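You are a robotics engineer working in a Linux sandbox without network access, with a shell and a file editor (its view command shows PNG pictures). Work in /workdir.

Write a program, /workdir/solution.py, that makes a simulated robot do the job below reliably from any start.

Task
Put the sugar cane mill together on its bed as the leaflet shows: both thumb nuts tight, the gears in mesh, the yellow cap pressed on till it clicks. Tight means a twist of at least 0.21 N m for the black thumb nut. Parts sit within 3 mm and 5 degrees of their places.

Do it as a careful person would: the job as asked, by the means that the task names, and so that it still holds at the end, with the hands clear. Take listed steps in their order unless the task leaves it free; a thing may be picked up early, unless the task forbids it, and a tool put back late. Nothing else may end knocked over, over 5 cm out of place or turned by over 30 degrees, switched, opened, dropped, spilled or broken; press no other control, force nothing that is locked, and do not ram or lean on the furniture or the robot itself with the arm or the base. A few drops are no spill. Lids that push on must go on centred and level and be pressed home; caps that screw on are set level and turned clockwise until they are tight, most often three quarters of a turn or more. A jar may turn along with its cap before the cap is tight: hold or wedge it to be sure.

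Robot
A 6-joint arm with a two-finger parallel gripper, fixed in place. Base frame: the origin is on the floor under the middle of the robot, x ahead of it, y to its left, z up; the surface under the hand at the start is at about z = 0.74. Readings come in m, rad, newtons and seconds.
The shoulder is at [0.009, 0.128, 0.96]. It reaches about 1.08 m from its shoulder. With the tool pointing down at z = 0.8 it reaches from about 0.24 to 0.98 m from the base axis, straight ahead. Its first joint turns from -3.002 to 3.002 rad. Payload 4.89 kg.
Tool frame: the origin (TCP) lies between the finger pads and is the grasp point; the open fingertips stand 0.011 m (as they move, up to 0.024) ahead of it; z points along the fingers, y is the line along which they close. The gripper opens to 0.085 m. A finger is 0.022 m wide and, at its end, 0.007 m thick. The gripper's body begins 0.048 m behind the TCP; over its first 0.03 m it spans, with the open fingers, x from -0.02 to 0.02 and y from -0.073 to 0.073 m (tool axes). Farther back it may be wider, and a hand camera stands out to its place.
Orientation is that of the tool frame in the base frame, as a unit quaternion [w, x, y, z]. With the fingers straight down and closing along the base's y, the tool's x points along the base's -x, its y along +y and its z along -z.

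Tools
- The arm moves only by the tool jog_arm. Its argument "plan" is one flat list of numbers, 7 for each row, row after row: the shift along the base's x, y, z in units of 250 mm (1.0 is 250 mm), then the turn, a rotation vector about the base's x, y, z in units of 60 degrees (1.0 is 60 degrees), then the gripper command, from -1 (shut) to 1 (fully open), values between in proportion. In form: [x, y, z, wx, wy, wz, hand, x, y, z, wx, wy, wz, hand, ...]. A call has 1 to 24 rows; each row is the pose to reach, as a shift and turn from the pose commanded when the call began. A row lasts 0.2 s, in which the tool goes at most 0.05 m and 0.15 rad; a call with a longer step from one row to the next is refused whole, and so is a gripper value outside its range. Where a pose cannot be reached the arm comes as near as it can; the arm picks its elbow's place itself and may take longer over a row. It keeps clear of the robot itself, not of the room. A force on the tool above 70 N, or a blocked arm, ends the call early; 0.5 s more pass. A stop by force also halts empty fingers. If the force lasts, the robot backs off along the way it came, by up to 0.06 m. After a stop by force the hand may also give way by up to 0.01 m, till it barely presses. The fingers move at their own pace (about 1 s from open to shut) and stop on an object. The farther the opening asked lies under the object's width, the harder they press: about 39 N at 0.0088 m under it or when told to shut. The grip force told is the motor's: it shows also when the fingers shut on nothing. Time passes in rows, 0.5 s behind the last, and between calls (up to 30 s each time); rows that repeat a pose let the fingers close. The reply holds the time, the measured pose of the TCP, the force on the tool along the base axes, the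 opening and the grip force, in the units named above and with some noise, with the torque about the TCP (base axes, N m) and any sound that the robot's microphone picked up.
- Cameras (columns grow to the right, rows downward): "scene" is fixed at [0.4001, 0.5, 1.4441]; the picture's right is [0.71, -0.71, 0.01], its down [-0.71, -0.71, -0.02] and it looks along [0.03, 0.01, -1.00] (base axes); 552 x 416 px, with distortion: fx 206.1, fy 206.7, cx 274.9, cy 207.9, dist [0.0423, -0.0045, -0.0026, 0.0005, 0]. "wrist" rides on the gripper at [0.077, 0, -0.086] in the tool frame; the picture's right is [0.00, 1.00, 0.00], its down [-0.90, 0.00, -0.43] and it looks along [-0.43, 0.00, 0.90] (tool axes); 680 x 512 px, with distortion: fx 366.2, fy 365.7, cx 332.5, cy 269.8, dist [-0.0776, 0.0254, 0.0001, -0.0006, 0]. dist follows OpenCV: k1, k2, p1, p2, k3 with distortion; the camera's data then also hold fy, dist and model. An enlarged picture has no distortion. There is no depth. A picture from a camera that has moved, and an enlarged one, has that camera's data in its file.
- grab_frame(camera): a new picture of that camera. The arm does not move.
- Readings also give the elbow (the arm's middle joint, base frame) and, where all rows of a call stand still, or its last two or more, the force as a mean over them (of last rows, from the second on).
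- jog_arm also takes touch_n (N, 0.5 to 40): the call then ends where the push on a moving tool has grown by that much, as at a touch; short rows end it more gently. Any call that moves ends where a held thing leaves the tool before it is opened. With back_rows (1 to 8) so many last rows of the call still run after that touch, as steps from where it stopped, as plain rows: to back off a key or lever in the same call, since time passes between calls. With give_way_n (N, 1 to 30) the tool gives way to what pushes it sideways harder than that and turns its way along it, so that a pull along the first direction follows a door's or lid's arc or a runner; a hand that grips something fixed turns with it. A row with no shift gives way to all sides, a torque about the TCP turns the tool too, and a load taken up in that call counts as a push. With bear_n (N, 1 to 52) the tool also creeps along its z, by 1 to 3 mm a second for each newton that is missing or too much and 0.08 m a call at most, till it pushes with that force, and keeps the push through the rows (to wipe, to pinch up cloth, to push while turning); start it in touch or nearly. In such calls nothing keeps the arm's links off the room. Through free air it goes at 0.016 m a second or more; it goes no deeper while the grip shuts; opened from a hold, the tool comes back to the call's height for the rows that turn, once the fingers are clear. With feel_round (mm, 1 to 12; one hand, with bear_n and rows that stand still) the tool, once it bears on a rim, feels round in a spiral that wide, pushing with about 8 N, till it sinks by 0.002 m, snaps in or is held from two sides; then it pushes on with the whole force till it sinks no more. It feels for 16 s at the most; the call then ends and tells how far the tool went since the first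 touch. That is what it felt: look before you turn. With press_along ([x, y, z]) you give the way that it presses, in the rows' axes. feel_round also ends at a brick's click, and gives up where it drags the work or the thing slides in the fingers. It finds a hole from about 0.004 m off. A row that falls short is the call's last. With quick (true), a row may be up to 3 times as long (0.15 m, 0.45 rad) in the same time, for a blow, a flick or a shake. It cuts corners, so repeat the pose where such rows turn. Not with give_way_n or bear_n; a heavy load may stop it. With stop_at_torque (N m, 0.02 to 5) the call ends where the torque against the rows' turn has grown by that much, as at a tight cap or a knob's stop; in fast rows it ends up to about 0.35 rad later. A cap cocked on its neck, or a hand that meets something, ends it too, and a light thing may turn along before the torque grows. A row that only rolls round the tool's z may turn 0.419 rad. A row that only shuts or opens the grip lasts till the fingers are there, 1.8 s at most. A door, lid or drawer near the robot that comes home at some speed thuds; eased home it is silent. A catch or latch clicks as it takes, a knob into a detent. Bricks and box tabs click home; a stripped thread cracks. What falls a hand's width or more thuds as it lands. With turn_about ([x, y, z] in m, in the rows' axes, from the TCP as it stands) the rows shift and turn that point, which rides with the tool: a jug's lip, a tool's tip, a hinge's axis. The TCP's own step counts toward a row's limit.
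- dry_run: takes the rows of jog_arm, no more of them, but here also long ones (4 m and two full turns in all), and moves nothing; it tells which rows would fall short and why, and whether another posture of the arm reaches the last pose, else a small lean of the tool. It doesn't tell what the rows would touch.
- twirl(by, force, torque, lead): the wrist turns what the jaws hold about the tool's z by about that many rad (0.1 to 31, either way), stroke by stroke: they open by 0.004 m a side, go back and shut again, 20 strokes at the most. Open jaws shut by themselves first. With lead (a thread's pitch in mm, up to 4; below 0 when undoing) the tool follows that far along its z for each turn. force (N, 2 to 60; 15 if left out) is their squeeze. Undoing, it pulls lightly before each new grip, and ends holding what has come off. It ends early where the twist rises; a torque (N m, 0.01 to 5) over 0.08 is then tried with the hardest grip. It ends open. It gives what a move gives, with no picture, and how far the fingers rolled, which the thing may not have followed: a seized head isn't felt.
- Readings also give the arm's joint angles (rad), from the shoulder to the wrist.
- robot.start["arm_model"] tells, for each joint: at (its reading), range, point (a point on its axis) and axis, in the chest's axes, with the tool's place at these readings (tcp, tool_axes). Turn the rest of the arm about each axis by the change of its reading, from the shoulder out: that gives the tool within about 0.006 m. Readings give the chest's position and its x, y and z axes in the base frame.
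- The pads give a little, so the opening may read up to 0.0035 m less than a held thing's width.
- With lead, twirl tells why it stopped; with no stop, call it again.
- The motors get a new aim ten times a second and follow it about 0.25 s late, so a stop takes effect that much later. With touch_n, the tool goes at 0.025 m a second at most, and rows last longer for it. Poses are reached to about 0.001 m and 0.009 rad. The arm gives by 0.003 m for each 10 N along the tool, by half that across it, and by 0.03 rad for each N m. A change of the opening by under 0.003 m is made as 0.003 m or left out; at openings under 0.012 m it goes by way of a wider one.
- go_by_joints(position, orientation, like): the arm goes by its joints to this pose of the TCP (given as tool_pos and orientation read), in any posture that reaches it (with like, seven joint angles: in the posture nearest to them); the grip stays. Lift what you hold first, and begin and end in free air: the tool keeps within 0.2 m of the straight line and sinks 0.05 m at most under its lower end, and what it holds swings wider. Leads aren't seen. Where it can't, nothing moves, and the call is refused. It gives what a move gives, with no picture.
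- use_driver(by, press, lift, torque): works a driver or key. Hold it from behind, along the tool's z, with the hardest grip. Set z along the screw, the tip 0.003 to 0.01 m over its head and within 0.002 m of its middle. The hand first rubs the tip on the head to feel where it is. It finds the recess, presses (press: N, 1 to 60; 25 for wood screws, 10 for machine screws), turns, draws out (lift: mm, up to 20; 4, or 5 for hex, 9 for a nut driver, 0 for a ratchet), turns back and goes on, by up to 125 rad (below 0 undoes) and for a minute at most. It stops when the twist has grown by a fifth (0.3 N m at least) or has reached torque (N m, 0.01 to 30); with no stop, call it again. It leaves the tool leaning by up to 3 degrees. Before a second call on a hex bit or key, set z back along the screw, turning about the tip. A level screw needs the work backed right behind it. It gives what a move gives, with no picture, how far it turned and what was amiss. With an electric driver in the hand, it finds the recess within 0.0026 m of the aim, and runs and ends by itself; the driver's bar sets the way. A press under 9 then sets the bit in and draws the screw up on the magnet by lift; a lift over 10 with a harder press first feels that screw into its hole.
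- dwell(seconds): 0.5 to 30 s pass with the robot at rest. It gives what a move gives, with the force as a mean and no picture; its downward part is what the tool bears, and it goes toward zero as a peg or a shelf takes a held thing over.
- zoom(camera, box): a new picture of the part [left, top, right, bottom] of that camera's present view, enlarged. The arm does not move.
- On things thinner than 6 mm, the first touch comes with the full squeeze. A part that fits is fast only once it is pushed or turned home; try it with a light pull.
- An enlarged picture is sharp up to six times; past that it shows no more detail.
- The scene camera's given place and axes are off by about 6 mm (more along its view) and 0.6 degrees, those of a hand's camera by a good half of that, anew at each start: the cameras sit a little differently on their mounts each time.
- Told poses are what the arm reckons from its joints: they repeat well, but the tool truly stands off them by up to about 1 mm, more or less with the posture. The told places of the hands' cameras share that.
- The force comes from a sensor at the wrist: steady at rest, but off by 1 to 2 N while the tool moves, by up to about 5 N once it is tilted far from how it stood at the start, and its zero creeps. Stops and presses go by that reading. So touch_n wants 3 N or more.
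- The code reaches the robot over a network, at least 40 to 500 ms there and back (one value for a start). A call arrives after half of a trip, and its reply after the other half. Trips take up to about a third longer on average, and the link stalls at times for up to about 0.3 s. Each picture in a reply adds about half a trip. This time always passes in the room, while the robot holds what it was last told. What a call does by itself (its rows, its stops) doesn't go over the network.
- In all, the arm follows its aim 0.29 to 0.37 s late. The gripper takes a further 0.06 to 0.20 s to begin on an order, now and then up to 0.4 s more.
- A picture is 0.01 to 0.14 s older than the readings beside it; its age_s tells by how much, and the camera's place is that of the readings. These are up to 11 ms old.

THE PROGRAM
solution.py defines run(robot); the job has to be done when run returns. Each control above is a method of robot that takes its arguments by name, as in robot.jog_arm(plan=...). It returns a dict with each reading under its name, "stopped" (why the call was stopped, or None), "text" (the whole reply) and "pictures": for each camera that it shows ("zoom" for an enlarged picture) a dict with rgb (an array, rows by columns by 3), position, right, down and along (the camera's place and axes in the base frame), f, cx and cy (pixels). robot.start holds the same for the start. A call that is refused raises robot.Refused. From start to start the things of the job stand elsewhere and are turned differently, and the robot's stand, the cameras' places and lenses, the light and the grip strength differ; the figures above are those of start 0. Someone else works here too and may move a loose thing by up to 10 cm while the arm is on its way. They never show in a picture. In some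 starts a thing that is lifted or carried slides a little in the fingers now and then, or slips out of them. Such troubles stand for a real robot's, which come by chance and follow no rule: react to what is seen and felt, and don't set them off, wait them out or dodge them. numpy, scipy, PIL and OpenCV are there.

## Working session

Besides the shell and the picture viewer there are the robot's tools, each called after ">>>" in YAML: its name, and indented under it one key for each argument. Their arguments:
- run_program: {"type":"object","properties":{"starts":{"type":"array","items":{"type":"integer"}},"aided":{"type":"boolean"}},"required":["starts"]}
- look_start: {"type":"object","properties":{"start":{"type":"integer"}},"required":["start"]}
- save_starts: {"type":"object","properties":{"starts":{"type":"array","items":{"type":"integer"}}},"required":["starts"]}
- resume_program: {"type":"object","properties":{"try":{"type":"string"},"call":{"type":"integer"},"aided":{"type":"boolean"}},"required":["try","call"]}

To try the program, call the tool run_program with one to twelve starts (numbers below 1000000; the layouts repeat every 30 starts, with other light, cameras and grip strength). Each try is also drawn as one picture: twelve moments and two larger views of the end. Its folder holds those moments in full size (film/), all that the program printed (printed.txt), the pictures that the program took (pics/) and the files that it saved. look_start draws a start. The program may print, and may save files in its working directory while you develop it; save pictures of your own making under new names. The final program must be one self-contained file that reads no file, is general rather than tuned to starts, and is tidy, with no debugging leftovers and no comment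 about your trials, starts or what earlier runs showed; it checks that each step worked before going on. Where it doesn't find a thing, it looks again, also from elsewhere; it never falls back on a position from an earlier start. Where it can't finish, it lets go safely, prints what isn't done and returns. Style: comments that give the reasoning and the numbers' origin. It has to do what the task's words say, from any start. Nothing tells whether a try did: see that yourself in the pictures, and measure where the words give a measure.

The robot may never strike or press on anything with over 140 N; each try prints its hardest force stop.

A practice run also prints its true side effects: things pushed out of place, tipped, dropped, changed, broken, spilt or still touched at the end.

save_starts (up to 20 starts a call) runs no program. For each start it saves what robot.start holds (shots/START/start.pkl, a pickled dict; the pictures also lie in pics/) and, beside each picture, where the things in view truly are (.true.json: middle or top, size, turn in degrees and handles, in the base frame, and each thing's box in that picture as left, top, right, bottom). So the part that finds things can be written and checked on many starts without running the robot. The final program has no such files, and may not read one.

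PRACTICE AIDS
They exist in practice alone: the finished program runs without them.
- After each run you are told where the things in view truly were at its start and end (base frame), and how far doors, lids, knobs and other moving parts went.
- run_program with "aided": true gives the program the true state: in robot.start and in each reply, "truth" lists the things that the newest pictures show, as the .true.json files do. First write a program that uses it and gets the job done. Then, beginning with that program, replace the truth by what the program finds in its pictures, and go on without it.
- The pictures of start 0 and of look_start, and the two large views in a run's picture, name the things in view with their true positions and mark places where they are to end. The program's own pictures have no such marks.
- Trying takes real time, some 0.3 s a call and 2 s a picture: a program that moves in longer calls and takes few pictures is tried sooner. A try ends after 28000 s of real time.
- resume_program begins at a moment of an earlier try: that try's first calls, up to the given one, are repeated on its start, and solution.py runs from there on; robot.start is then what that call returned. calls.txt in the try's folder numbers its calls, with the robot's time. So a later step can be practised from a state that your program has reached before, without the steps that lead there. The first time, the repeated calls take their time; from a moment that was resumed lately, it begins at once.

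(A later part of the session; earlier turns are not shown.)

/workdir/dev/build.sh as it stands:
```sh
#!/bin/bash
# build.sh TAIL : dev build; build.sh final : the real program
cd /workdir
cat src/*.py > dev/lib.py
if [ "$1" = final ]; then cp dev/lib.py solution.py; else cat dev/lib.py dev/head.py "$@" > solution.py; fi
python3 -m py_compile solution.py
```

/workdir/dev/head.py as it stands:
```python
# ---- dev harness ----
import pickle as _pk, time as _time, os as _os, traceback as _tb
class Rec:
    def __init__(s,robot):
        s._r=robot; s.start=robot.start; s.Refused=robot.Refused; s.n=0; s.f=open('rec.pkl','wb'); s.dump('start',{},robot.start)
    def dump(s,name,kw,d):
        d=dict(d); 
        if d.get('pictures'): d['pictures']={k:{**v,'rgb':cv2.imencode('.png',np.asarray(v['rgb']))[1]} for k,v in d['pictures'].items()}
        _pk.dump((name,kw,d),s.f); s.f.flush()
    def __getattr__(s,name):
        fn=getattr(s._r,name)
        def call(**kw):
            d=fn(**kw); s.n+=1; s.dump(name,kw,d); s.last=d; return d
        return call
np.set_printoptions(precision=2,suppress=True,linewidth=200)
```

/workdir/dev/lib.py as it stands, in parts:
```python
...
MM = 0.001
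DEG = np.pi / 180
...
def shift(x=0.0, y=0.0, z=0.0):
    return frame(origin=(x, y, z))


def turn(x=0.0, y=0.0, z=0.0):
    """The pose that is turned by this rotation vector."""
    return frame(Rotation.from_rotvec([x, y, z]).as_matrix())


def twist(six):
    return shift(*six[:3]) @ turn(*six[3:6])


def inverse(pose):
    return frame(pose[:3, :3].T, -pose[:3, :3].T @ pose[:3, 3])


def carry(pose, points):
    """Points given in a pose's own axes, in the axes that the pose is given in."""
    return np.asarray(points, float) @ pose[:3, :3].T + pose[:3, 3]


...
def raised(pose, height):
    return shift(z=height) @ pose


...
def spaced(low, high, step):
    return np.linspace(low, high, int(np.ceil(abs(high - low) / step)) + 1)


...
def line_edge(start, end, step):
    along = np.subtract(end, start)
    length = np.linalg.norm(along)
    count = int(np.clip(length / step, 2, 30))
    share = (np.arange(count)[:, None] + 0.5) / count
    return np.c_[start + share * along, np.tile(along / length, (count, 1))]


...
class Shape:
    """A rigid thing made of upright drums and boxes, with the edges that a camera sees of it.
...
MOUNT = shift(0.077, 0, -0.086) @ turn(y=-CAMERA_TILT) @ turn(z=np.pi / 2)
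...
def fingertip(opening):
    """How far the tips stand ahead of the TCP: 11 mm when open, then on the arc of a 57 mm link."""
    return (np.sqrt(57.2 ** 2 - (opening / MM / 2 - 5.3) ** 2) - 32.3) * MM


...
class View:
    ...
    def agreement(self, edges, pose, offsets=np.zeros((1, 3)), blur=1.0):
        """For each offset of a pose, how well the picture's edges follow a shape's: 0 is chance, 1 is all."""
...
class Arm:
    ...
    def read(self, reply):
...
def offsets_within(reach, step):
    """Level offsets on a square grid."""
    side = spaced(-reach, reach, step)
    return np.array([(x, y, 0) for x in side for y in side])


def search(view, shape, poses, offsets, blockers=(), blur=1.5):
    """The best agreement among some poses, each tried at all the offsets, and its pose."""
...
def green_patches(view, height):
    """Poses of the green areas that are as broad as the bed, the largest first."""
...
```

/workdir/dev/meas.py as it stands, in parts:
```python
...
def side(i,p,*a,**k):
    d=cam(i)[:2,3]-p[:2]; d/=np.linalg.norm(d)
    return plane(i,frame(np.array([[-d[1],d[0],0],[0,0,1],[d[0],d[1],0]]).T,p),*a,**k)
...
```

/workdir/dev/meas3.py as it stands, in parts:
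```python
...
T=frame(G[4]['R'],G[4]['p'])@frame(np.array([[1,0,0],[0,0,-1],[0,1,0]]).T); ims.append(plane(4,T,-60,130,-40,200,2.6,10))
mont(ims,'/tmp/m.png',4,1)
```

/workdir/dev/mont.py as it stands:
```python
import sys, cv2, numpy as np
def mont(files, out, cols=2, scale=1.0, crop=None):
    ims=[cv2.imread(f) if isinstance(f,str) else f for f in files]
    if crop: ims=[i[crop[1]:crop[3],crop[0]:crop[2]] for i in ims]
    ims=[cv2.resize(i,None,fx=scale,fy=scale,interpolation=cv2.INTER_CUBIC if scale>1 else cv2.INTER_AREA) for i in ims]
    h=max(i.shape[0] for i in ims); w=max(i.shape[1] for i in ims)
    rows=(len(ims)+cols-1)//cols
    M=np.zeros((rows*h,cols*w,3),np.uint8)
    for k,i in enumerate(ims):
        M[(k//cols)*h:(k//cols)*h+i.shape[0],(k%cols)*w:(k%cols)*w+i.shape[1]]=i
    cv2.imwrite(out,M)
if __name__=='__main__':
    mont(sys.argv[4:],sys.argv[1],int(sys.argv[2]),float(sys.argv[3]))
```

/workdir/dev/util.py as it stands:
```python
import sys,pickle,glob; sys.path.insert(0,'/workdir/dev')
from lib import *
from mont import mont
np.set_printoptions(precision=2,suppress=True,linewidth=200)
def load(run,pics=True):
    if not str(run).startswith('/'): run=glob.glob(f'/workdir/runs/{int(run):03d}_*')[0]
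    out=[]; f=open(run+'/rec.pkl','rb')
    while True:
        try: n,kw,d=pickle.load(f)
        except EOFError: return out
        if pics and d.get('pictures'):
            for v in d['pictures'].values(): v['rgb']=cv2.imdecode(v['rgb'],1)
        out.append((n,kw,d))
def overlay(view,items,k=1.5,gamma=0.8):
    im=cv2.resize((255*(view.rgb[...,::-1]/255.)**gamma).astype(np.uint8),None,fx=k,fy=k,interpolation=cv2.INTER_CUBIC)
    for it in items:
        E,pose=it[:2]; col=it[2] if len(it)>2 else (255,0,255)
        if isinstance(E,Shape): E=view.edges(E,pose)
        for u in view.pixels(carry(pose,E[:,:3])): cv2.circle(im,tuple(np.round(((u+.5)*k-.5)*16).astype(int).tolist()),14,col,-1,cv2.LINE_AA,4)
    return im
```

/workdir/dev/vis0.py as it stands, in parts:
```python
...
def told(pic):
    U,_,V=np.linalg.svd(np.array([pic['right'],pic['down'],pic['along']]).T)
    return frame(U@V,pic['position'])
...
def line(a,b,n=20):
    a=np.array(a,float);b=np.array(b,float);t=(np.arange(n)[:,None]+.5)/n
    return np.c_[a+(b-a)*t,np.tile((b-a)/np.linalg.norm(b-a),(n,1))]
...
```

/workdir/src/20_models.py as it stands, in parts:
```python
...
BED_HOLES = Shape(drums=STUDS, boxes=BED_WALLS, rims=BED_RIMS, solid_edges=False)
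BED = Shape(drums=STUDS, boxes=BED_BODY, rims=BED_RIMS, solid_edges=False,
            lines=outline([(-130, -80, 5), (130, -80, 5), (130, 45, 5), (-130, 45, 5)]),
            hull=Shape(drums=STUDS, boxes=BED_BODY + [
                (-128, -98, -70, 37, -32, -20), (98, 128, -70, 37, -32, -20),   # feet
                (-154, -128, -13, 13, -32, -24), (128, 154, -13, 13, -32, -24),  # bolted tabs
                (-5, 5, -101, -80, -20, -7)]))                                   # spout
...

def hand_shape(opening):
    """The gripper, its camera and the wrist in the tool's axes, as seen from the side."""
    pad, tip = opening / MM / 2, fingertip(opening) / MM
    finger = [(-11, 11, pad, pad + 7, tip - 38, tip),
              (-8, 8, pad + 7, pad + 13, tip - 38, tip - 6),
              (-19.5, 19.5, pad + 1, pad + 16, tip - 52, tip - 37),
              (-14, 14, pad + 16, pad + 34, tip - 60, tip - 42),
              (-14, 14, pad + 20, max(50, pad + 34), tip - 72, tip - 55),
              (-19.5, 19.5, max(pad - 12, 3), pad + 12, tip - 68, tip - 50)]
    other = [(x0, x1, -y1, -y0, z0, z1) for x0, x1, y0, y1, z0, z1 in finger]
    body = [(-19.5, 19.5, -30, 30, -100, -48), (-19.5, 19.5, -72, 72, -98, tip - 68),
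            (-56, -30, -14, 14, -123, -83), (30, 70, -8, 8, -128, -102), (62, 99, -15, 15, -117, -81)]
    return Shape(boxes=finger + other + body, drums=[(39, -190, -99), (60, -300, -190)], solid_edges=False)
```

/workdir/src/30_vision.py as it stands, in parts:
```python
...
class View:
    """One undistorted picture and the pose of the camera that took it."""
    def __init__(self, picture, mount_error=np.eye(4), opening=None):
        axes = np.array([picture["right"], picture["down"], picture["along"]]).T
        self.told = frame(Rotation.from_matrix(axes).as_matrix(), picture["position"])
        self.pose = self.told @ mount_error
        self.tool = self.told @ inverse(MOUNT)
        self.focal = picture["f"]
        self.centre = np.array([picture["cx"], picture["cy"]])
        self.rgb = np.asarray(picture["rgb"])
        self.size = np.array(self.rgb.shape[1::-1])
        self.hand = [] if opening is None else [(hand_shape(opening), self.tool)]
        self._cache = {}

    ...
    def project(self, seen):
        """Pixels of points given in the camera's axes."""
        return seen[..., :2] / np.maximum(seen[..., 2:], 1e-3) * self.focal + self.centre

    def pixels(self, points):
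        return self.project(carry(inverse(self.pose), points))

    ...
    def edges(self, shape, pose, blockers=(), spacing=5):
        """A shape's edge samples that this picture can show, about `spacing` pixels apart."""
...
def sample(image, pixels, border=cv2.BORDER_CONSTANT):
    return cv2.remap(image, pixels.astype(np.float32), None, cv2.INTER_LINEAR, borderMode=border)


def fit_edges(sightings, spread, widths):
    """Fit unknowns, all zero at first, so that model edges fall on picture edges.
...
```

>>> run_program:
  starts: [0,4,7,12,16,19]
  aided: true

```text
start 0: the program ran to its end; ended at 97 s after 52 calls; force stops 0; side effects: none; picture: runs/007_start0/film.png
truly, at the start (base frame, m): brass bush middle [0.341, 0.673, 0.75], turned 21.0 degrees; pale side roller middle [0.488, 0.643, 0.782], turned 35.0 degrees; red gear middle [0.466, 0.519, 0.751], turned -144.0 degrees; brass bush middle [0.538, 0.441, 0.75], turned 117.0 degrees; dark king roller middle [0.456, 0.895, 0.806], turned -68.0 degrees; red gear middle [0.687, 0.248, 0.751], turned -100.0 degrees; brass bush middle [0.239, 0.636, 0.75], turned 106.0 degrees; pale side roller middle [0.569, 0.752, 0.794], turned -122.0 degrees; red gear middle [0.755, 0.346, 0.751], turned 51.0 degrees; juice strainer middle [0.242, 0.765, 0.75], turned -60.0 degrees; spacer pillar middle [0.381, 0.453, 0.775], turned -130.0 degrees; spacer pillar middle [0.332, 0.533, 0.775], turned -107.0 degrees; green top plate middle [0.889, 0.359, 0.745], turned -136.0 degrees; mill crank middle [0.701, 0.581, 0.769], turned 36.0 degrees; black thumb nut middle [0.778, 0.504, 0.747], turned 33.0 degrees; black thumb nut middle [0.965, 0.348, 0.747], turned -52.0 degrees
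truly, at the end (base frame, m): brass bush middle [0.341, 0.673, 0.75], turned 21.0 degrees; pale side roller middle [0.488, 0.643, 0.782], turned 35.0 degrees; red gear middle [0.466, 0.519, 0.751], turned -144.0 degrees; brass bush middle [0.538, 0.441, 0.75], turned 117.0 degrees; dark king roller middle [0.456, 0.895, 0.806], turned -68.0 degrees; red gear middle [0.687, 0.248, 0.751], turned -100.0 degrees; brass bush middle [0.239, 0.636, 0.75], turned 106.0 degrees; pale side roller middle [0.569, 0.752, 0.794], turned -122.0 degrees; red gear middle [0.755, 0.346, 0.751], turned 51.0 degrees; juice strainer middle [0.242, 0.765, 0.75], turned -60.0 degrees; spacer pillar middle [0.381, 0.453, 0.775], turned -130.0 degrees; spacer pillar middle [0.332, 0.533, 0.775], turned -107.0 degrees; green top plate middle [0.889, 0.359, 0.745], turned -136.0 degrees; mill crank middle [0.701, 0.581, 0.769], turned 36.0 degrees; black thumb nut middle [0.778, 0.504, 0.747], turned 33.0 degrees; black thumb nut middle [0.965, 0.348, 0.747], turned -52.0 degrees
bed 0.0 [0.6  0.52 0.77]
stopped in row 4: the force on the tool changed by as much as was asked; the commanded pose now lies on the row's line, as far along as the tool got 802.7289334352631 [0.  1.3 0.9]
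802.7289334352631 [0.1  1.15 0.76]
802.6289334352631 [-0.14  0.98  2.9 ]
802.6289334352631 [-0.59  0.7   5.26]
802.6289334352631 [-1.14  0.44  7.3 ]

start 4: the program ran to its end; ended at 89 s after 52 calls; force stops 0; side effects: none; picture: runs/007_start4/film.png
truly, at the start (base frame, m): brass bush middle [0.057, 0.799, 0.75], turned 130.0 degrees; pale side roller middle [0.117, 0.927, 0.794], turned -157.0 degrees; red gear middle [0.547, 0.478, 0.751], turned 107.0 degrees; brass bush middle [0.117, 0.738, 0.75], turned 134.0 degrees; dark king roller middle [0.143, 0.845, 0.763], turned -70.0 degrees; red gear middle [0.692, 0.625, 0.751], turned 113.0 degrees; brass bush middle [0.18, 0.657, 0.75], turned -88.0 degrees; pale side roller middle [0.279, 0.612, 0.794], turned -21.0 degrees; red gear middle [0.653, 0.328, 0.751], turned 129.0 degrees; juice strainer middle [0.131, 0.793, 0.75], turned -101.0 degrees; spacer pillar middle [0.565, 0.789, 0.775], turned 102.0 degrees; spacer pillar middle [0.405, 0.925, 0.775], turned -101.0 degrees; green top plate middle [0.842, 0.482, 0.745], turned 128.0 degrees; mill crank middle [0.495, 0.711, 0.769], turned 59.0 degrees; black thumb nut middle [0.45, 0.531, 0.747], turned -12.0 degrees; black thumb nut middle [0.687, 0.528, 0.747], turned -151.0 degrees
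truly, at the end (base frame, m): brass bush middle [0.057, 0.799, 0.75], turned 130.0 degrees; pale side roller middle [0.117, 0.927, 0.794], turned -157.0 degrees; red gear middle [0.547, 0.478, 0.751], turned 107.0 degrees; brass bush middle [0.117, 0.738, 0.75], turned 134.0 degrees; dark king roller middle [0.143, 0.845, 0.763], turned -70.0 degrees; red gear middle [0.692, 0.625, 0.751], turned 113.0 degrees; brass bush middle [0.18, 0.657, 0.75], turned -88.0 degrees; pale side roller middle [0.279, 0.612, 0.794], turned -21.0 degrees; red gear middle [0.653, 0.328, 0.751], turned 129.0 degrees; juice strainer middle [0.131, 0.793, 0.75], turned -101.0 degrees; spacer pillar middle [0.565, 0.789, 0.775], turned 102.0 degrees; spacer pillar middle [0.405, 0.925, 0.775], turned -101.0 degrees; green top plate middle [0.842, 0.482, 0.745], turned 128.0 degrees; mill crank middle [0.495, 0.711, 0.769], turned 59.0 degrees; black thumb nut middle [0.45, 0.531, 0.747], turned -12.0 degrees; black thumb nut middle [0.687, 0.528, 0.747], turned -151.0 degrees
bed 0.0 [0.46 0.67 0.77]
stopped in row 5: the force on the tool changed by as much as was asked; the commanded pose now lies on the row's line, as far along as the tool got 802.949937945593 [ 0.  -0.7  1.1]
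802.949937945593 [ 0.18 -0.67  0.75]
802.949937945593 [-0.15 -0.95  2.78]
802.8499379455928 [-0.45 -1.32  4.98]
802.8499379455928 [-0.83 -1.73  7.05]

start 7: the program ran to its end; ended at 81 s after 49 calls; force stops 0; side effects: none; picture: runs/007_start7/film.png
truly, at the start (base frame, m): brass bush middle [0.365, 0.646, 0.75], turned 76.0 degrees; pale side roller middle [-0.016, 0.534, 0.794], turned -117.0 degrees; red gear middle [0.862, 0.396, 0.751], turned -5.0 degrees; brass bush middle [0.31, 0.458, 0.75], turned 162.0 degrees; dark king roller middle [0.184, 0.73, 0.806], turned 56.0 degrees; red gear middle [0.75, 0.49, 0.751], turned 97.0 degrees; brass bush middle [0.185, 0.514, 0.75], turned -49.0 degrees; pale side roller middle [-0.025, 0.643, 0.794], turned -153.0 degrees; red gear middle [0.761, 0.665, 0.751], turned 77.0 degrees; juice strainer middle [0.348, 0.711, 0.75], turned -87.0 degrees; spacer pillar middle [0.359, 0.434, 0.775], turned -153.0 degrees; spacer pillar middle [0.112, 0.775, 0.775], turned -120.0 degrees; green top plate middle [0.554, 0.677, 0.745], turned 20.0 degrees; mill crank middle [0.639, 0.403, 0.769], turned -154.0 degrees; black thumb nut middle [0.681, 0.536, 0.747], turned -35.0 degrees; black thumb nut middle [0.429, 0.432, 0.747], turned 54.0 degrees
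truly, at the end (base frame, m): brass bush middle [0.365, 0.646, 0.75], turned 76.0 degrees; pale side roller middle [-0.016, 0.534, 0.794], turned -117.0 degrees; red gear middle [0.862, 0.396, 0.751], turned -5.0 degrees; brass bush middle [0.31, 0.458, 0.75], turned 162.0 degrees; dark king roller middle [0.184, 0.73, 0.806], turned 56.0 degrees; red gear middle [0.75, 0.49, 0.751], turned 97.0 degrees; brass bush middle [0.185, 0.514, 0.75], turned -49.0 degrees; pale side roller middle [-0.025, 0.643, 0.794], turned -153.0 degrees; red gear middle [0.761, 0.665, 0.751], turned 77.0 degrees; juice strainer middle [0.348, 0.711, 0.75], turned -87.0 degrees; spacer pillar middle [0.359, 0.434, 0.775], turned -153.0 degrees; spacer pillar middle [0.112, 0.775, 0.775], turned -120.0 degrees; green top plate middle [0.554, 0.677, 0.745], turned 20.0 degrees; mill crank middle [0.639, 0.403, 0.769], turned -154.0 degrees; black thumb nut middle [0.681, 0.536, 0.747], turned -35.0 degrees; black thumb nut middle [0.429, 0.432, 0.747], turned 54.0 degrees
bed 0.0 [0.47 0.56 0.77]
skip 2.6
stopped in row 7: the force on the tool changed by as much as was asked; the commanded pose now lies on the row's line, as far along as the tool got 797.5558850784806 [-0.2 -0.1  0.1]
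797.5558850784806 [-0.25 -0.2   0.4 ]
797.5558850784806 [-0.58 -0.58  2.58]
797.5558850784806 [-1.06 -1.06  4.75]
797.5558850784806 [-1.49 -1.45  7.03]

start 12: the program ran to its end; ended at 82 s after 49 calls; force stops 0; side effects: none; picture: runs/007_start12/film.png
truly, at the start (base frame, m): brass bush middle [0.534, -0.182, 0.75], turned 99.0 degrees; pale side roller middle [0.799, -0.144, 0.794], turned -90.0 degrees; red gear middle [0.762, -0.363, 0.751], turned 166.0 degrees; brass bush middle [0.819, -0.036, 0.75], turned 111.0 degrees; dark king roller middle [0.781, -0.236, 0.806], turned 125.0 degrees; red gear middle [0.577, -0.543, 0.751], turned -35.0 degrees; brass bush middle [0.499, -0.228, 0.75], turned 95.0 degrees; pale side roller middle [0.518, -0.097, 0.794], turned -47.0 degrees; red gear middle [0.55, -0.706, 0.751], turned -120.0 degrees; juice strainer middle [0.873, 0.172, 0.75], turned 158.0 degrees; spacer pillar middle [0.818, -0.086, 0.775], turned -115.0 degrees; spacer pillar middle [0.587, -0.042, 0.775], turned -51.0 degrees; green top plate middle [0.739, -0.563, 0.745], turned 121.0 degrees; mill crank middle [0.511, -0.342, 0.769], turned 100.0 degrees; black thumb nut middle [0.567, -0.323, 0.747], turned -83.0 degrees; black thumb nut middle [0.452, -0.423, 0.747], turned -18.0 degrees
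truly, at the end (base frame, m): brass bush middle [0.534, -0.182, 0.75], turned 99.0 degrees; pale side roller middle [0.799, -0.144, 0.794], turned -90.0 degrees; red gear middle [0.762, -0.363, 0.751], turned 166.0 degrees; brass bush middle [0.819, -0.036, 0.75], turned 111.0 degrees; dark king roller middle [0.781, -0.236, 0.806], turned 125.0 degrees; red gear middle [0.577, -0.543, 0.751], turned -35.0 degrees; brass bush middle [0.499, -0.228, 0.75], turned 95.0 degrees; pale side roller middle [0.518, -0.097, 0.794], turned -47.0 degrees; red gear middle [0.55, -0.706, 0.751], turned -120.0 degrees; juice strainer middle [0.873, 0.172, 0.75], turned 158.0 degrees; spacer pillar middle [0.818, -0.086, 0.775], turned -115.0 degrees; spacer pillar middle [0.587, -0.042, 0.775], turned -51.0 degrees; green top plate middle [0.739, -0.563, 0.745], turned 121.0 degrees; mill crank middle [0.511, -0.342, 0.769], turned 100.0 degrees; black thumb nut middle [0.567, -0.323, 0.747], turned -83.0 degrees; black thumb nut middle [0.452, -0.423, 0.747], turned -18.0 degrees
bed 0.0 [ 0.65 -0.32  0.77]
skip 2.6
stopped in row 4: the force on the tool changed by as much as was asked; the commanded pose now lies on the row's line, as far along as the tool got 802.3699332788947 [0.  0.  0.8]
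802.3699332788947 [-0.12  0.16  0.38]
802.2699332788948 [-0.3   0.49  2.65]
802.2699332788948 [-0.56  0.85  4.98]
802.2699332788948 [-0.89  1.3   7.24]

start 16: the program ran to its end; ended at 85 s after 49 calls; force stops 0; side effects: none; picture: runs/007_start16/film.png
truly, at the start (base frame, m): brass bush middle [0.508, -0.415, 0.75], turned 164.0 degrees; pale side roller middle [0.66, -0.342, 0.794], turned 21.0 degrees; red gear middle [0.076, -0.757, 0.751], turned 14.0 degrees; brass bush middle [0.635, -0.209, 0.75], turned 34.0 degrees; dark king roller middle [0.819, -0.532, 0.763], turned 56.0 degrees; red gear middle [0.158, -0.877, 0.751], turned 69.0 degrees; brass bush middle [0.909, -0.326, 0.75], turned 39.0 degrees; pale side roller middle [0.757, -0.578, 0.773], turned -137.0 degrees; red gear middle [0.323, -0.841, 0.751], turned 12.0 degrees; juice strainer middle [0.418, -0.522, 0.75], turned -123.0 degrees; spacer pillar middle [0.5, -0.327, 0.775], turned -64.0 degrees; spacer pillar middle [0.56, -0.448, 0.775], turned 105.0 degrees; green top plate middle [0.515, -0.729, 0.745], turned -112.0 degrees; mill crank middle [0.378, -0.422, 0.769], turned 18.0 degrees; black thumb nut middle [0.14, -0.681, 0.747], turned 176.0 degrees; black thumb nut middle [0.222, -0.793, 0.747], turned -106.0 degrees
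truly, at the end (base frame, m): brass bush middle [0.508, -0.415, 0.75], turned 164.0 degrees; pale side roller middle [0.66, -0.342, 0.794], turned 21.0 degrees; red gear middle [0.076, -0.757, 0.751], turned 14.0 degrees; brass bush middle [0.635, -0.209, 0.75], turned 34.0 degrees; dark king roller middle [0.819, -0.532, 0.763], turned 56.0 degrees; red gear middle [0.158, -0.877, 0.751], turned 69.0 degrees; brass bush middle [0.909, -0.326, 0.75], turned 39.0 degrees; pale side roller middle [0.757, -0.578, 0.773], turned -137.0 degrees; red gear middle [0.323, -0.841, 0.751], turned 12.0 degrees; juice strainer middle [0.418, -0.522, 0.75], turned -123.0 degrees; spacer pillar middle [0.5, -0.327, 0.775], turned -64.0 degrees; spacer pillar middle [0.56, -0.448, 0.775], turned 105.0 degrees; green top plate middle [0.515, -0.729, 0.745], turned -112.0 degrees; black thumb nut middle [0.14, -0.681, 0.747], turned 176.0 degrees; black thumb nut middle [0.222, -0.793, 0.747], turned -106.0 degrees; yellow crank cap middle [0.316, -0.562, 0.748], turned 38.0 degrees
bed 0.0 [ 0.46 -0.65  0.77]
skip 2.6
stopped in row 7: the force on the tool changed by as much as was asked; the commanded pose now lies on the row's line, as far along as the tool got 798.3206163400383 [-0.4 -0.3 -0.1]
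798.3206163400383 [-0.19 -0.24 -0.2 ]
798.3206163400383 [-0.25  0.1   1.98]
798.2206163400384 [-0.37  0.64  4.47]
798.2206163400384 [-0.54  1.2   6.53]

start 19: the program ran to its end; ended at 105 s after 52 calls; force stops 0; side effects: none; picture: runs/007_start19/film.png
truly, at the start (base frame, m): brass bush middle [0.255, 0.493, 0.75], turned -106.0 degrees; pale side roller middle [0.41, 0.901, 0.794], turned -134.0 degrees; red gear middle [0.474, 0.368, 0.751], turned 69.0 degrees; brass bush middle [0.072, 0.787, 0.75], turned 94.0 degrees; dark king roller middle [0.149, 0.654, 0.806], turned 75.0 degrees; red gear middle [0.591, 0.296, 0.751], turned 173.0 degrees; brass bush middle [0.223, 0.693, 0.75], turned 50.0 degrees; pale side roller middle [0.39, 0.82, 0.763], turned 137.0 degrees; red gear middle [0.484, 0.249, 0.751], turned 112.0 degrees; juice strainer middle [0.012, 0.759, 0.75], turned -170.0 degrees; spacer pillar middle [0.258, 0.975, 0.775], turned 130.0 degrees; spacer pillar middle [0.347, 0.883, 0.775], turned 48.0 degrees; green top plate middle [0.772, 0.364, 0.745], turned 169.0 degrees; mill crank middle [0.424, 0.501, 0.769], turned -150.0 degrees; black thumb nut middle [0.595, 0.597, 0.747], turned 136.0 degrees; black thumb nut middle [0.387, 0.309, 0.747], turned -21.0 degrees
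truly, at the end (base frame, m): brass bush middle [0.255, 0.493, 0.75], turned -106.0 degrees; pale side roller middle [0.41, 0.901, 0.794], turned -134.0 degrees; red gear middle [0.474, 0.368, 0.751], turned 69.0 degrees; brass bush middle [0.072, 0.787, 0.75], turned 94.0 degrees; dark king roller middle [0.149, 0.654, 0.806], turned 75.0 degrees; red gear middle [0.591, 0.296, 0.751], turned 173.0 degrees; brass bush middle [0.223, 0.693, 0.75], turned 50.0 degrees; pale side roller middle [0.39, 0.82, 0.763], turned 137.0 degrees; red gear middle [0.484, 0.249, 0.751], turned 112.0 degrees; juice strainer middle [0.012, 0.759, 0.75], turned -170.0 degrees; spacer pillar middle [0.258, 0.975, 0.775], turned 130.0 degrees; spacer pillar middle [0.347, 0.883, 0.775], turned 48.0 degrees; green top plate middle [0.772, 0.364, 0.745], turned 169.0 degrees; mill crank middle [0.424, 0.501, 0.769], turned -150.0 degrees; black thumb nut middle [0.595, 0.597, 0.747], turned 136.0 degrees; black thumb nut middle [0.387, 0.309, 0.747], turned -21.0 degrees
bed 0.0 [0.42 0.56 0.77]
stopped in row 4: the force on the tool changed by as much as was asked; the commanded pose now lies on the row's line, as far along as the tool got 802.9379232934476 [0.1 0.  0.9]
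803.0379232934475 [-0.04  0.2   0.74]
802.9379232934476 [-0.24 -0.01  3.08]
802.9379232934476 [-0.64 -0.41  5.5 ]
802.9379232934476 [-1.07 -0.83  7.78]
```

```bash
cd /workdir; du -sh runs; df -h . | tail -1
```

```text
232M	runs
/dev/vda        252G  1.7G   80G   2% /
```

```bash
cd /workdir; python3 - <<'E'
s=open('src/20_models.py').read()
s=s.replace('''def hand_shape(opening):
    """The gripper, its camera and the wrist in the tool's axes, as seen from the side."""''','''def hand_shape(opening, whole=True):
    """The gripper in the tool's axes; if `whole`, with its camera and the wrist."""''')
s=s.replace('''    body = [(-19.5, 19.5, -30, 30, -100, -48), (-19.5, 19.5, -72, 72, -98, tip - 68),
            (-56, -30, -14, 14, -123, -83), (30, 70, -8, 8, -128, -102), (62, 99, -15, 15, -117, -81)]
    return Shape(boxes=finger + other + body, drums=[(39, -190, -99), (60, -300, -190)], solid_edges=False)
''','''    body = [(-19.5, 19.5, -30, 30, -100, -48), (-19.5, 19.5, -72, 72, -98, tip - 68)]
    fittings = [(-56, -30, -14, 14, -123, -83), (30, 70, -8, 8, -128, -102), (62, 99, -15, 15, -117, -81)]
    wrist = [(39, -190, -99), (60, -300, -190)]
    return Shape(boxes=finger + other + body + fittings * whole, drums=wrist * whole, solid_edges=False)
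''')
open('src/20_models.py','w').write(s)
s=open('src/30_vision.py').read()
s=s.replace("hand_shape(opening), self.tool","hand_shape(opening, whole=False), self.tool")
open('src/30_vision.py','w').write(s)
E
dev/build.sh dev/tail_survey.py; cat >> dev/util.py <<'E'
def views_of(run,mount=np.eye(4)):
    V=[];w=0.085
    for n,kw,d in load(run):
        w=d.get('gripper_width',w)
        if n=='zoom': v=View(d['pictures']['zoom'],mount,w); v.w=w; v.truth=d.get('truth'); V.append(v)
    return V
E
cat > dev/t_cal.py <<'E'
from util import *
out={}; ims=[]
for s in (0,4,7,12,16,19):
    V=views_of(f'/workdir/runs/007_start{s}'); v=V[0]
    c=green_patches(v,0.772)[0]
    if c[:3,1]@c[:3,3]<0: c=c@turn(z=np.pi)
    sc,bed=search(v,BED,[c@shift(y=0.0175)@turn(z=a*DEG) for a in np.arange(-8,8.1,1)],offsets_within(0.03,0.002))
    n=len(V)-15-1-1
    W=V[1:1+n]
    found=[search(w,BED,[bed@turn(z=a*DEG) for a in (-1,0,1)],offsets_within(0.012,0.001)) for w in W]
    print(s,len(V),round(sc,2),bed[:3,3]*1e3,[round(f[0],2) for f in found])
    # init by linear solve on found positions
    from scipy.optimize import least_squares
    P=np.array([[0,0,0],[.05,0,0],[-.05,0,0],[0,-.052,0]])
    def pose(w,x): return inverse(w.told@twist(x[:6]))@bed@shift(*x[6:9])@turn(z=x[9])
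    sp=np.array([.003]*3+[.006]*3+[.01,.01,.01,.03])
    x0=least_squares(lambda x:np.r_[np.concatenate([(w.project(carry(pose(w,x),P))-w.pixels(carry(f[1],P))).ravel()/2 for w,f in zip(W,found)]),x/sp],np.zeros(10),x_scale=sp).x
    S=[(w,w.edges(BED_HOLES,f[1],spacing=3),(lambda x,w=w:pose(w,x0+x))) for w,f in zip(W,found)]
    x=x0+fit_edges(S,sp,[4,3,2,1,0.7])
    M=twist(x[:6]); B=bed@shift(*x[6:9])@turn(z=x[9]); print('   ',x[:6]*1e3,B[:3,3]*1e3)
    for w,e,_ in S:
        w.pose=w.told@M
        y=fit_edges([(w,e,lambda y:inverse(w.pose)@B@shift(y[0],y[1])@turn(z=y[2]))],[.003,.003,.02],[2,1,.7]); print(y*1e3,end='')
    print()
    out[s]=(M,B)
    if s in (0,4,12):
      for w in (V[1+n],V[-4]):
        w.pose=w.told@M
        U,Z=np.meshgrid(np.arange(20,60,1/12),np.arange(30,-35,-1/12)) if w.w>0.08 else np.meshgrid(np.arange(-20,20,1/12),np.arange(30,-35,-1/12))
        im=sample(w.rgb,w.pixels(carry(w.tool,np.stack([U*0+11,U,Z],-1)*MM)))[...,::-1]; im=(255*(im/255)**.5).astype(np.uint8).copy()
        for k in range(0,800,60): cv2.line(im,(k,0),(k,900),(255,100,0)); cv2.line(im,(0,k),(900,k),(255,100,0))
        ims.append(im)
pickle.dump(out,open('/workdir/dev/cal7.pkl','wb'))
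mont(ims,'/tmp/m.png',6,0.66)
E
cd dev; python3 t_cal.py
```

```text
0 23 0.85 [616.89 541.96 772.  ] [np.float64(0.89), np.float64(0.93), np.float64(0.91), np.float64(0.88), np.float64(0.92), np.float64(0.93)]
    [ 2.86 -0.59 -2.61 -1.2   4.47  2.73] [613.8  545.23 772.96]
[-0.09  0.01 -0.18][-0.01  0.11  0.21][ 0.03 -0.03  0.98][ 0.07  0.09 -0.99][ 0.02 -0.14 -0.39][-0.    0.01 -1.77]
4 23 0.83 [476.5  686.46 772.  ] [np.float64(0.87), np.float64(0.9), np.float64(0.91), np.float64(0.9), np.float64(0.91), np.float64(0.93)]
    [ 0.45  3.22 -4.24 13.37 -1.11 -2.78] [474.35 685.43 774.4 ]
[-0.09  0.07  0.14][-0.   -0.07  1.43][ 0.15 -0.01  0.59][-0.27  0.06 -2.01][ 0.22  0.01 -0.27][ 0.03 -0.    0.43]
7 22 0.9 [494.84 571.38 772.  ] [np.float64(0.84), np.float64(0.84), np.float64(0.84), np.float64(0.85), np.float64(0.86)]
    [ -0.91   2.93   5.48  -0.11 -10.15   6.83] [500.82 570.48 774.42]
[-0.12 -0.13  0.34][0.01 0.14 0.37][ 0.07 -0.09 -0.49][0.04 0.05 0.05][ 0.01 -0.01 -0.75]
12 22 0.88 [ 669.64 -301.68  772.  ] [np.float64(0.86), np.float64(0.95), np.float64(0.93), np.float64(0.91), np.float64(0.92)]
    [ 1.19 -2.07 -5.65 -8.91 -3.13  0.42] [ 669.54 -301.09  774.96]
[-0.14 -0.09  0.69][0.13 0.12 0.19][-0.01 -0.12 -0.65][0.05 0.08 0.68][-0.01  0.02 -1.01]
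16 22 0.87 [ 472.34 -620.77  772.  ] [np.float64(0.93), np.float64(0.95), np.float64(0.91), np.float64(0.96), np.float64(0.94)]
    [ 1.46 -2.66 -2.83  0.43  2.73 -0.57] [ 472.85 -616.39  774.68]
[-0.04 -0.    0.88][-0.06 -0.07  0.8 ][-0.06  0.14 -1.65][ 0.12 -0.05 -0.82][-0.   -0.    1.17]
19 23 0.85 [439.99 582.66 772.  ] [np.float64(0.92), np.float64(0.94), np.float64(0.89), np.float64(0.89), np.float64(0.95), np.float64(0.97)]
    [-0.48 -3.1  -6.48 -1.58 -1.03  0.44] [439.77 579.97 773.74]
[0.25 0.13 0.61][-0.11 -0.26  1.24][0.06 0.12 0.69][-0.11 -0.09 -1.65][-0.05  0.14  0.17][-0.   -0.01 -0.71]
```

View /tmp/m.png

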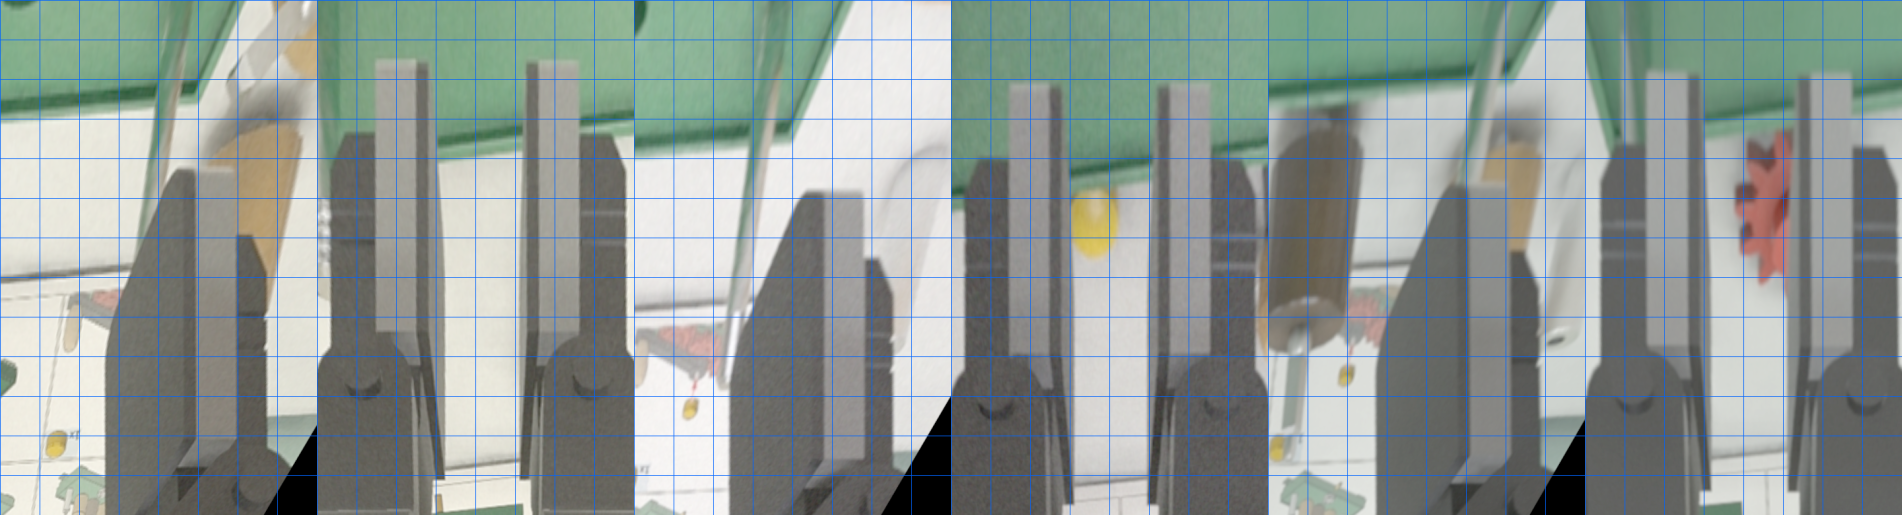

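```bash
cd /workdir; cat > dev/t_cal2.py <<'E'
from util import *
from scipy.optimize import least_squares
cal=pickle.load(open('cal7.pkl','rb'))
touch={0:797.7,4:797.95,7:797.55,12:797.35,16:798.3,19:797.95}
out={}
for s in touch:
    V=views_of(f'/workdir/runs/007_start{s}'); M,B=cal[s]; n=len(V)-17; W=V[1:1+n]
    x0=np.r_[M[:3,3],Rotation.from_matrix(M[:3,:3]).as_rotvec(),0,0,0,0]
    z=(touch[s]-24.4)*MM; dz=z-B[2,3]; B=raised(B,dz); M=inverse(MOUNT)@shift(z=-dz)@MOUNT@M
    def pose(w,x): return inverse(w.told@M@twist(x[:6]))@B@shift(*x[6:9])@turn(z=x[9])
    for w in W: w.pose=w.told@M
    S=[(w,w.edges(BED_HOLES,B,spacing=3),(lambda x,w=w:pose(w,x))) for w in W]
    x=fit_edges(S,[.003]*3+[.006]*3+[.01,.01,1e-6,.03],[3,2,1,0.7]); M=M@twist(x[:6]); B=B@shift(*x[6:9])@turn(z=x[9]); out[s]=(M,B)
    print(s,M[:3,3]*1e3)
    for w in [V[1+n]]+V[-7:-2]:
        w.pose=w.told@M; w.hand=[]; res=[]
        pad=w.w/MM/2; tip=fingertip(w.w)/MM
        for sg in (1,-1):
            for a,b,d in (((2,-6),(2,-32),1),((7,-7),(7,-32),1),((2.5,-1.5),(6.5,-1.5),2),((2.5,-36),(6.5,-36),2)):
                E=line_edge(*[np.array([11,sg*(pad+q[0]),tip+q[1]])*MM for q in (a,b)],.0005)
                y=fit_edges([(w,E,lambda y:inverse(w.pose)@w.tool@shift(*np.eye(3)[d]*y[0]))],[.002],[3,2,1])
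                res.append((a[0]+sg*y[0]/MM) if d==1 else a[1]+y[0]/MM)
        print('   ',round(w.w*1e3,1),np.array(res))
pickle.dump(out,open('/workdir/dev/cal7b.pkl','wb'))
E
cd dev; python3 t_cal2.py
```

```text
0 [ 2.91 -0.77 -2.84]
    85.2 [  2.19   7.3   -2.16 -36.51   1.85   7.01  -2.07 -36.34]
    85.2 [  2.17   7.29  -2.37 -36.51   1.86   7.03  -2.09 -36.33]
    55.3 [  2.02   7.14  -2.49 -36.64   1.61   6.76  -2.46 -36.48]
    30.4 [  1.88   7.02  -2.38 -36.67   1.44   6.57  -2.2  -36.63]
    12.4 [  1.8    6.94  -2.36 -36.73   1.33   6.47  -2.25 -36.7 ]
    0.0 [  0.85   5.97  -2.49 -36.88   0.69   5.5   -2.44 -36.91]
4 [ 0.43  3.78 -3.69]
    85.0 [  1.15   6.25  -1.1  -34.82   1.06   6.08  -5.66 -35.86]
    85.0 [  1.13   6.24   2.37 -34.9    1.07   6.1   -1.95 -36.  ]
    55.4 [  1.12   6.21  -5.12 -34.31   1.1    6.13  -1.66 -34.65]
    30.4 [  1.25   6.37  -5.11 -35.25   1.26   6.35  -5.38 -35.78]
    12.1 [  1.47   6.59  -5.36 -36.96   1.49   6.6   -5.31 -35.9 ]
    0.0 [  0.83   5.7   -5.46 -35.36   0.61   5.72  -5.46 -35.48]
7 [-0.64  3.65  6.29]
    85.2 [  2.25   7.32  -4.63 -36.7    0.44   5.57  -4.29 -35.8 ]
    85.2 [  2.23   7.32  -4.52 -36.42   0.43   5.58  -4.29 -35.26]
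    55.2 [  2.4    7.49   1.92 -36.42   0.46   5.63  -4.11 -35.75]
    30.4 [  2.41   7.55  -3.01 -36.86   0.41   5.56  -4.21 -35.35]
    12.4 [  2.46   7.58  -4.49 -36.97   0.43   5.57  -4.34 -36.4 ]
    0.0 [  1.58   6.72  -4.58 -35.4    1.39   7.07  -4.5  -35.75]
12 [ 1.1  -0.97 -4.39]
    85.1 [  2.28   7.41  -4.55 -36.53   0.99   6.19  -3.98 -36.26]
    85.1 [  2.23   7.41  -1.95 -36.38   1.01   6.26  -3.34 -35.33]
    55.1 [  2.31   7.47  -1.91 -38.49   0.93   6.15  -1.8  -35.24]
    30.3 [  2.24   7.42  -4.32 -38.51   0.8    5.98  -4.05 -38.44]
    12.6 [  2.08   7.29  -4.06 -36.     0.61   5.83  -4.01 -36.46]
    0.0 [  1.61   6.51  -4.2  -35.53  -0.21   5.02  -4.26 -35.87]
16 [ 1.45 -2.07 -2.36]
    85.1 [  1.67   6.9   -3.67 -37.75   1.6    6.76  -3.74 -37.84]
    85.1 [  1.63   6.85  -3.62 -37.74   1.6    6.79  -3.73 -37.84]
    55.1 [  1.61   6.85   1.01 -37.95   1.58   6.79  -3.99 -38.02]
    30.4 [  1.45   6.69  -3.62 -38.02   1.43   6.63  -4.11 -38.12]
    12.2 [  1.51   6.75  -3.35 -38.1    1.5    6.7   -4.27 -38.19]
    0.0 [  0.63   5.82  -4.32 -38.34   0.71   5.77  -4.33 -38.38]
19 [-0.53 -3.02 -6.36]
    85.2 [  1.77   6.84  -4.08 -36.     1.03   6.16  -4.01 -35.74]
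    85.2 [  1.76   6.83  -4.42 -35.66   1.03   6.17  -3.96 -35.58]
    55.3 [  1.87   6.96  -0.29 -35.73   0.97   6.11  -4.36 -38.32]
    30.4 [  1.93   7.02  -4.56 -35.82   0.95   6.09  -4.06 -38.45]
    12.3 [  2.02   7.13  -4.41 -36.41   1.     6.15  -4.14 -36.55]
    0.0 [  1.1    6.22  -4.39 -35.87   0.37   5.22  -4.29 -34.51]
```

```bash
cd /workdir; cat > dev/t_cal3.py <<'E'
from util import *
cal=pickle.load(open('cal7b.pkl','rb'))
touch={0:797.7,4:797.95,7:797.55,12:797.35,16:798.3,19:797.95}
LINES=[((11,1.55,-7),(11,1.55,-32),1),((11,6.65,-7),(11,6.65,-32),1),((11,2,-4),(11,6,-4),2),((-11,0,-8),(-11,0,-30),1),((-5,0,0),(5,0,0),2)]
def fl(w,k,sg):
    pad=42.6; tip=fingertip(0.0852)/MM
    return line_edge(*[np.array([q[0],sg*(pad+q[1]),tip+q[2]])*MM for q in LINES[k][:2]],.0007)
S=[];spread=[.001]*5;data=[];ims=[]
for j,s in enumerate(touch):
    V=views_of(f'/workdir/runs/007_start{s}'); M,B=cal[s]; n=len(V)-17; W=V[1:1+n]+[V[0]]
    F=[V[1+n],V[-7]]
    for w in V: w.pose=w.told@M
    E=np.vstack([fl(F[0],k,sg) for k in range(5) for sg in (1,-1)])
    g=spaced(-.003,.003,.0004); off=np.array([(x,y,z) for x in g for y in g for z in g])
    sc=sum(f.agreement(E,f.tool,off@f.tool[:3,:3].T) for f in F)/2; o=off[sc.argmax()]; print(s,sc.max().round(2),o*1e3)
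    i=5+10*j; spread+=[.003]*3+[.006]*3+[.01,.01,.01,.03]
    from scipy.optimize import least_squares
    def bp(w,x,M=M,B=B): return inverse(w.told@M@twist(x[:6]))@B@shift(*x[6:9])@turn(z=x[9])
    def fp(w,x,M=M): return inverse(w.told@M@twist(x[:6]))@w.tool
    P=np.array([[0,0,0],[.05,0,0],[-.05,0,0],[0,-.052,0]]); sp=np.array(spread[-10:])
    x0=least_squares(lambda x:np.r_[np.concatenate([(w.project(carry(bp(w,x),P))-w.pixels(carry(B,P))).ravel() for w in W]+[(F[0].project(carry(fp(F[0],x),E[::20,:3]))-F[0].pixels(carry(F[0].tool@shift(*o),E[::20,:3]))).ravel()]),x/sp*.1],np.zeros(10),x_scale=sp).x
    for w in W: S.append((w,w.edges(BED_HOLES,B,spacing=4),(lambda x,w=w,i=i,bp=bp,x0=x0:bp(w,x0+x[i:i+10]))))
    for f in F:
        for k in range(5):
            for sg in (1,-1):
                S.append((f,fl(f,k,sg),(lambda x,f=f,i=i,k=k,sg=sg,fp=fp,x0=x0:fp(f,x0+x[i:i+10])@shift(*np.eye(3)[LINES[k][2]]*x[k]*(sg if LINES[k][2]==1 else 1)))))
    data.append((s,M,B,x0,i,W,F,E))
x=fit_edges(S,spread,[4,3,2,1.5,1,.7]); print(x[:5]*1e3); out={}
for s,M,B,x0,i,W,F,E in data:
    y=x0+x[i:i+10]; M=M@twist(y[:6]); B=B@shift(*y[6:9])@turn(z=y[9]); out[s]=(M,B)
    print(s,M[:3,3]*1e3,Rotation.from_matrix(M[:3,:3]).as_rotvec()*1e3,B[:3,3]*1e3,'tip',round(touch[s]-B[2,3]*1e3,2))
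    for w in W:
        w.pose=w.told@M
        y=fit_edges([(w,w.edges(BED_HOLES,B,spacing=3),lambda y:inverse(w.pose)@B@shift(y[0],y[1])@turn(z=y[2]))],[.003,.003,.02],[2,1,.7]); print(y*1e3,end='')
    print(); F[0].pose=F[0].told@M; ims.append(overlay(F[0],[(E[::3],F[0].tool)],1.3,.6)[100:500])
pickle.dump(out,open('cal7c.pkl','wb')); mont(ims[:4],'/tmp/m.png',2,1)
E
cd dev; time python3 t_cal3.py
```

```text
0 0.95 [0.6 0.2 0.2]
4 0.92 [-0.6  0.2 -1.4]
7 0.92 [-0.2  1.  -0.2]
12 0.96 [ 0.2  0.6 -0.6]
16 0.93 [0.2 0.2 0.2]
19 0.94 [-0.2  0.2 -0.6]
[ 0.22  0.29  0.16  0.33 -1.16]
0 [ 2.54  0.24 -3.83] [0.24 5.5  2.15] [613.76 545.25 773.71] tip 23.99
[-0.08  0.12 -0.23][-0.06  0.18  0.42][-0.03 -0.04  0.86][ 0.1   0.05 -0.81][ 0.1  -0.09 -0.35][-0.11 -0.36 -1.54][0.19 0.08 0.35]
4 [ 0.41  2.12 -4.13] [ 9.69 -0.96 -2.6 ] [474.37 685.44 774.56] tip 23.39
[-0.1   0.02  0.06][ 0.05 -0.12  0.98][0.19 0.02 0.73][-0.3   0.09 -2.27][ 0.17 -0.04 -0.08][0.04 0.23 0.39][0.02 0.09 0.84]
7 [-2.23  2.87  5.85] [ 0.18 -5.91  7.25] [500.76 570.5  774.13] tip 23.42
[-0.05 -0.19 -0.03][0.07 0.21 0.7 ][ 0.07 -0.14 -0.76][ 0.07 -0.    0.08][-0.18  0.08 -0.29][-0.15 -0.08 -0.26]
12 [ 0.01 -1.41 -4.66] [-5.43  0.61 -3.88] [ 669.4  -300.91  774.05] tip 23.3
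[-0.1  -0.08  0.25][0.18 0.17 0.32][-0.03 -0.14 -0.57][0.1  0.08 0.45][-0.2   0.09 -0.33][ 0.21 -0.42  0.67]
16 [ 1.42 -2.31 -2.81] [ 1.84  2.86 -1.83] [ 472.82 -616.35  774.51] tip 23.79
[-0.05  0.02  0.73][-0.05 -0.07  0.72][-0.07  0.13 -1.52][ 0.14 -0.04 -0.8 ][-0.03 -0.01  1.18][ 0.19 -0.09  0.88]
19 [-1.35 -3.79 -6.88] [-4.71  1.7  -2.65] [439.65 580.09 774.37] tip 23.58
[0.29 0.14 0.4 ][-0.08 -0.25  0.8 ][0.08 0.15 0.76][-0.12 -0.09 -1.93][-0.03  0.1   0.39][-0.15  0.04 -0.09][ 0.13 -0.06  0.98]
real	0m10.804s
user	0m10.919s
sys	0m0.833s
```

View /tmp/m.png

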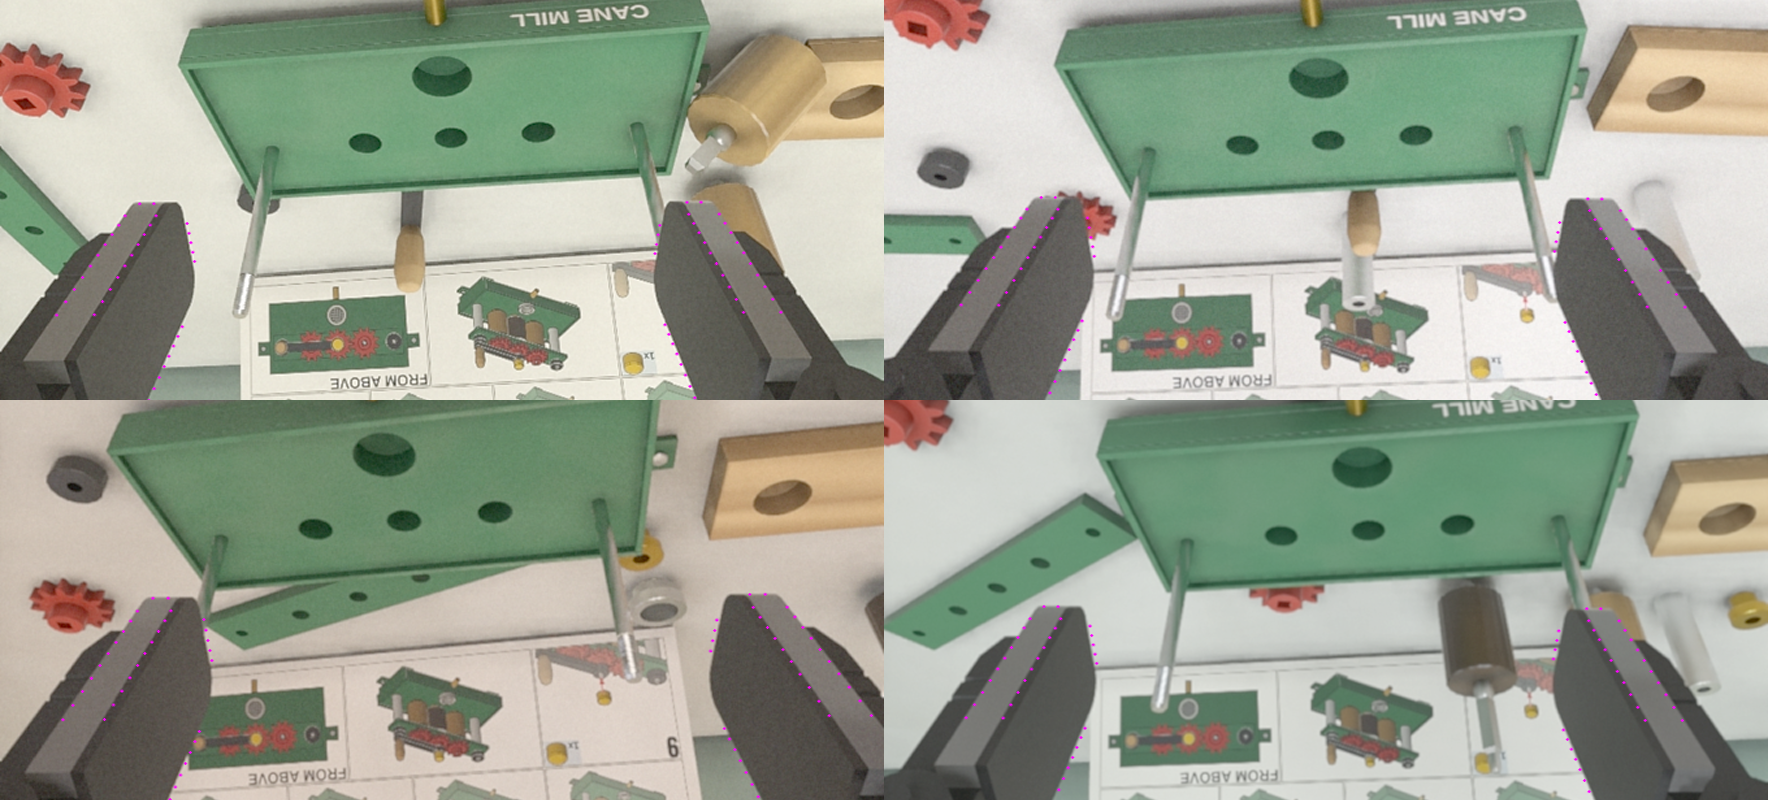

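```bash
cd /workdir; cat >> dev/util.py <<'E'
def survey_of(s):
    M,B=pickle.load(open('/workdir/dev/cal7c.pkl','rb'))[s]
    V=views_of(f'/workdir/runs/007_start{s}',M)
    return V[-15:-7],B,V
E
cd dev; python3 -c "
from util import *
S,B,V=survey_of(16); S2,B,V=survey_of(4)
mont([v.rgb[...,::-1] for v in S]+[S2[i].rgb[...,::-1] for i in (0,1,5,7)],'/tmp/m.png',4,0.72)
"
```

```text
(no output)
```

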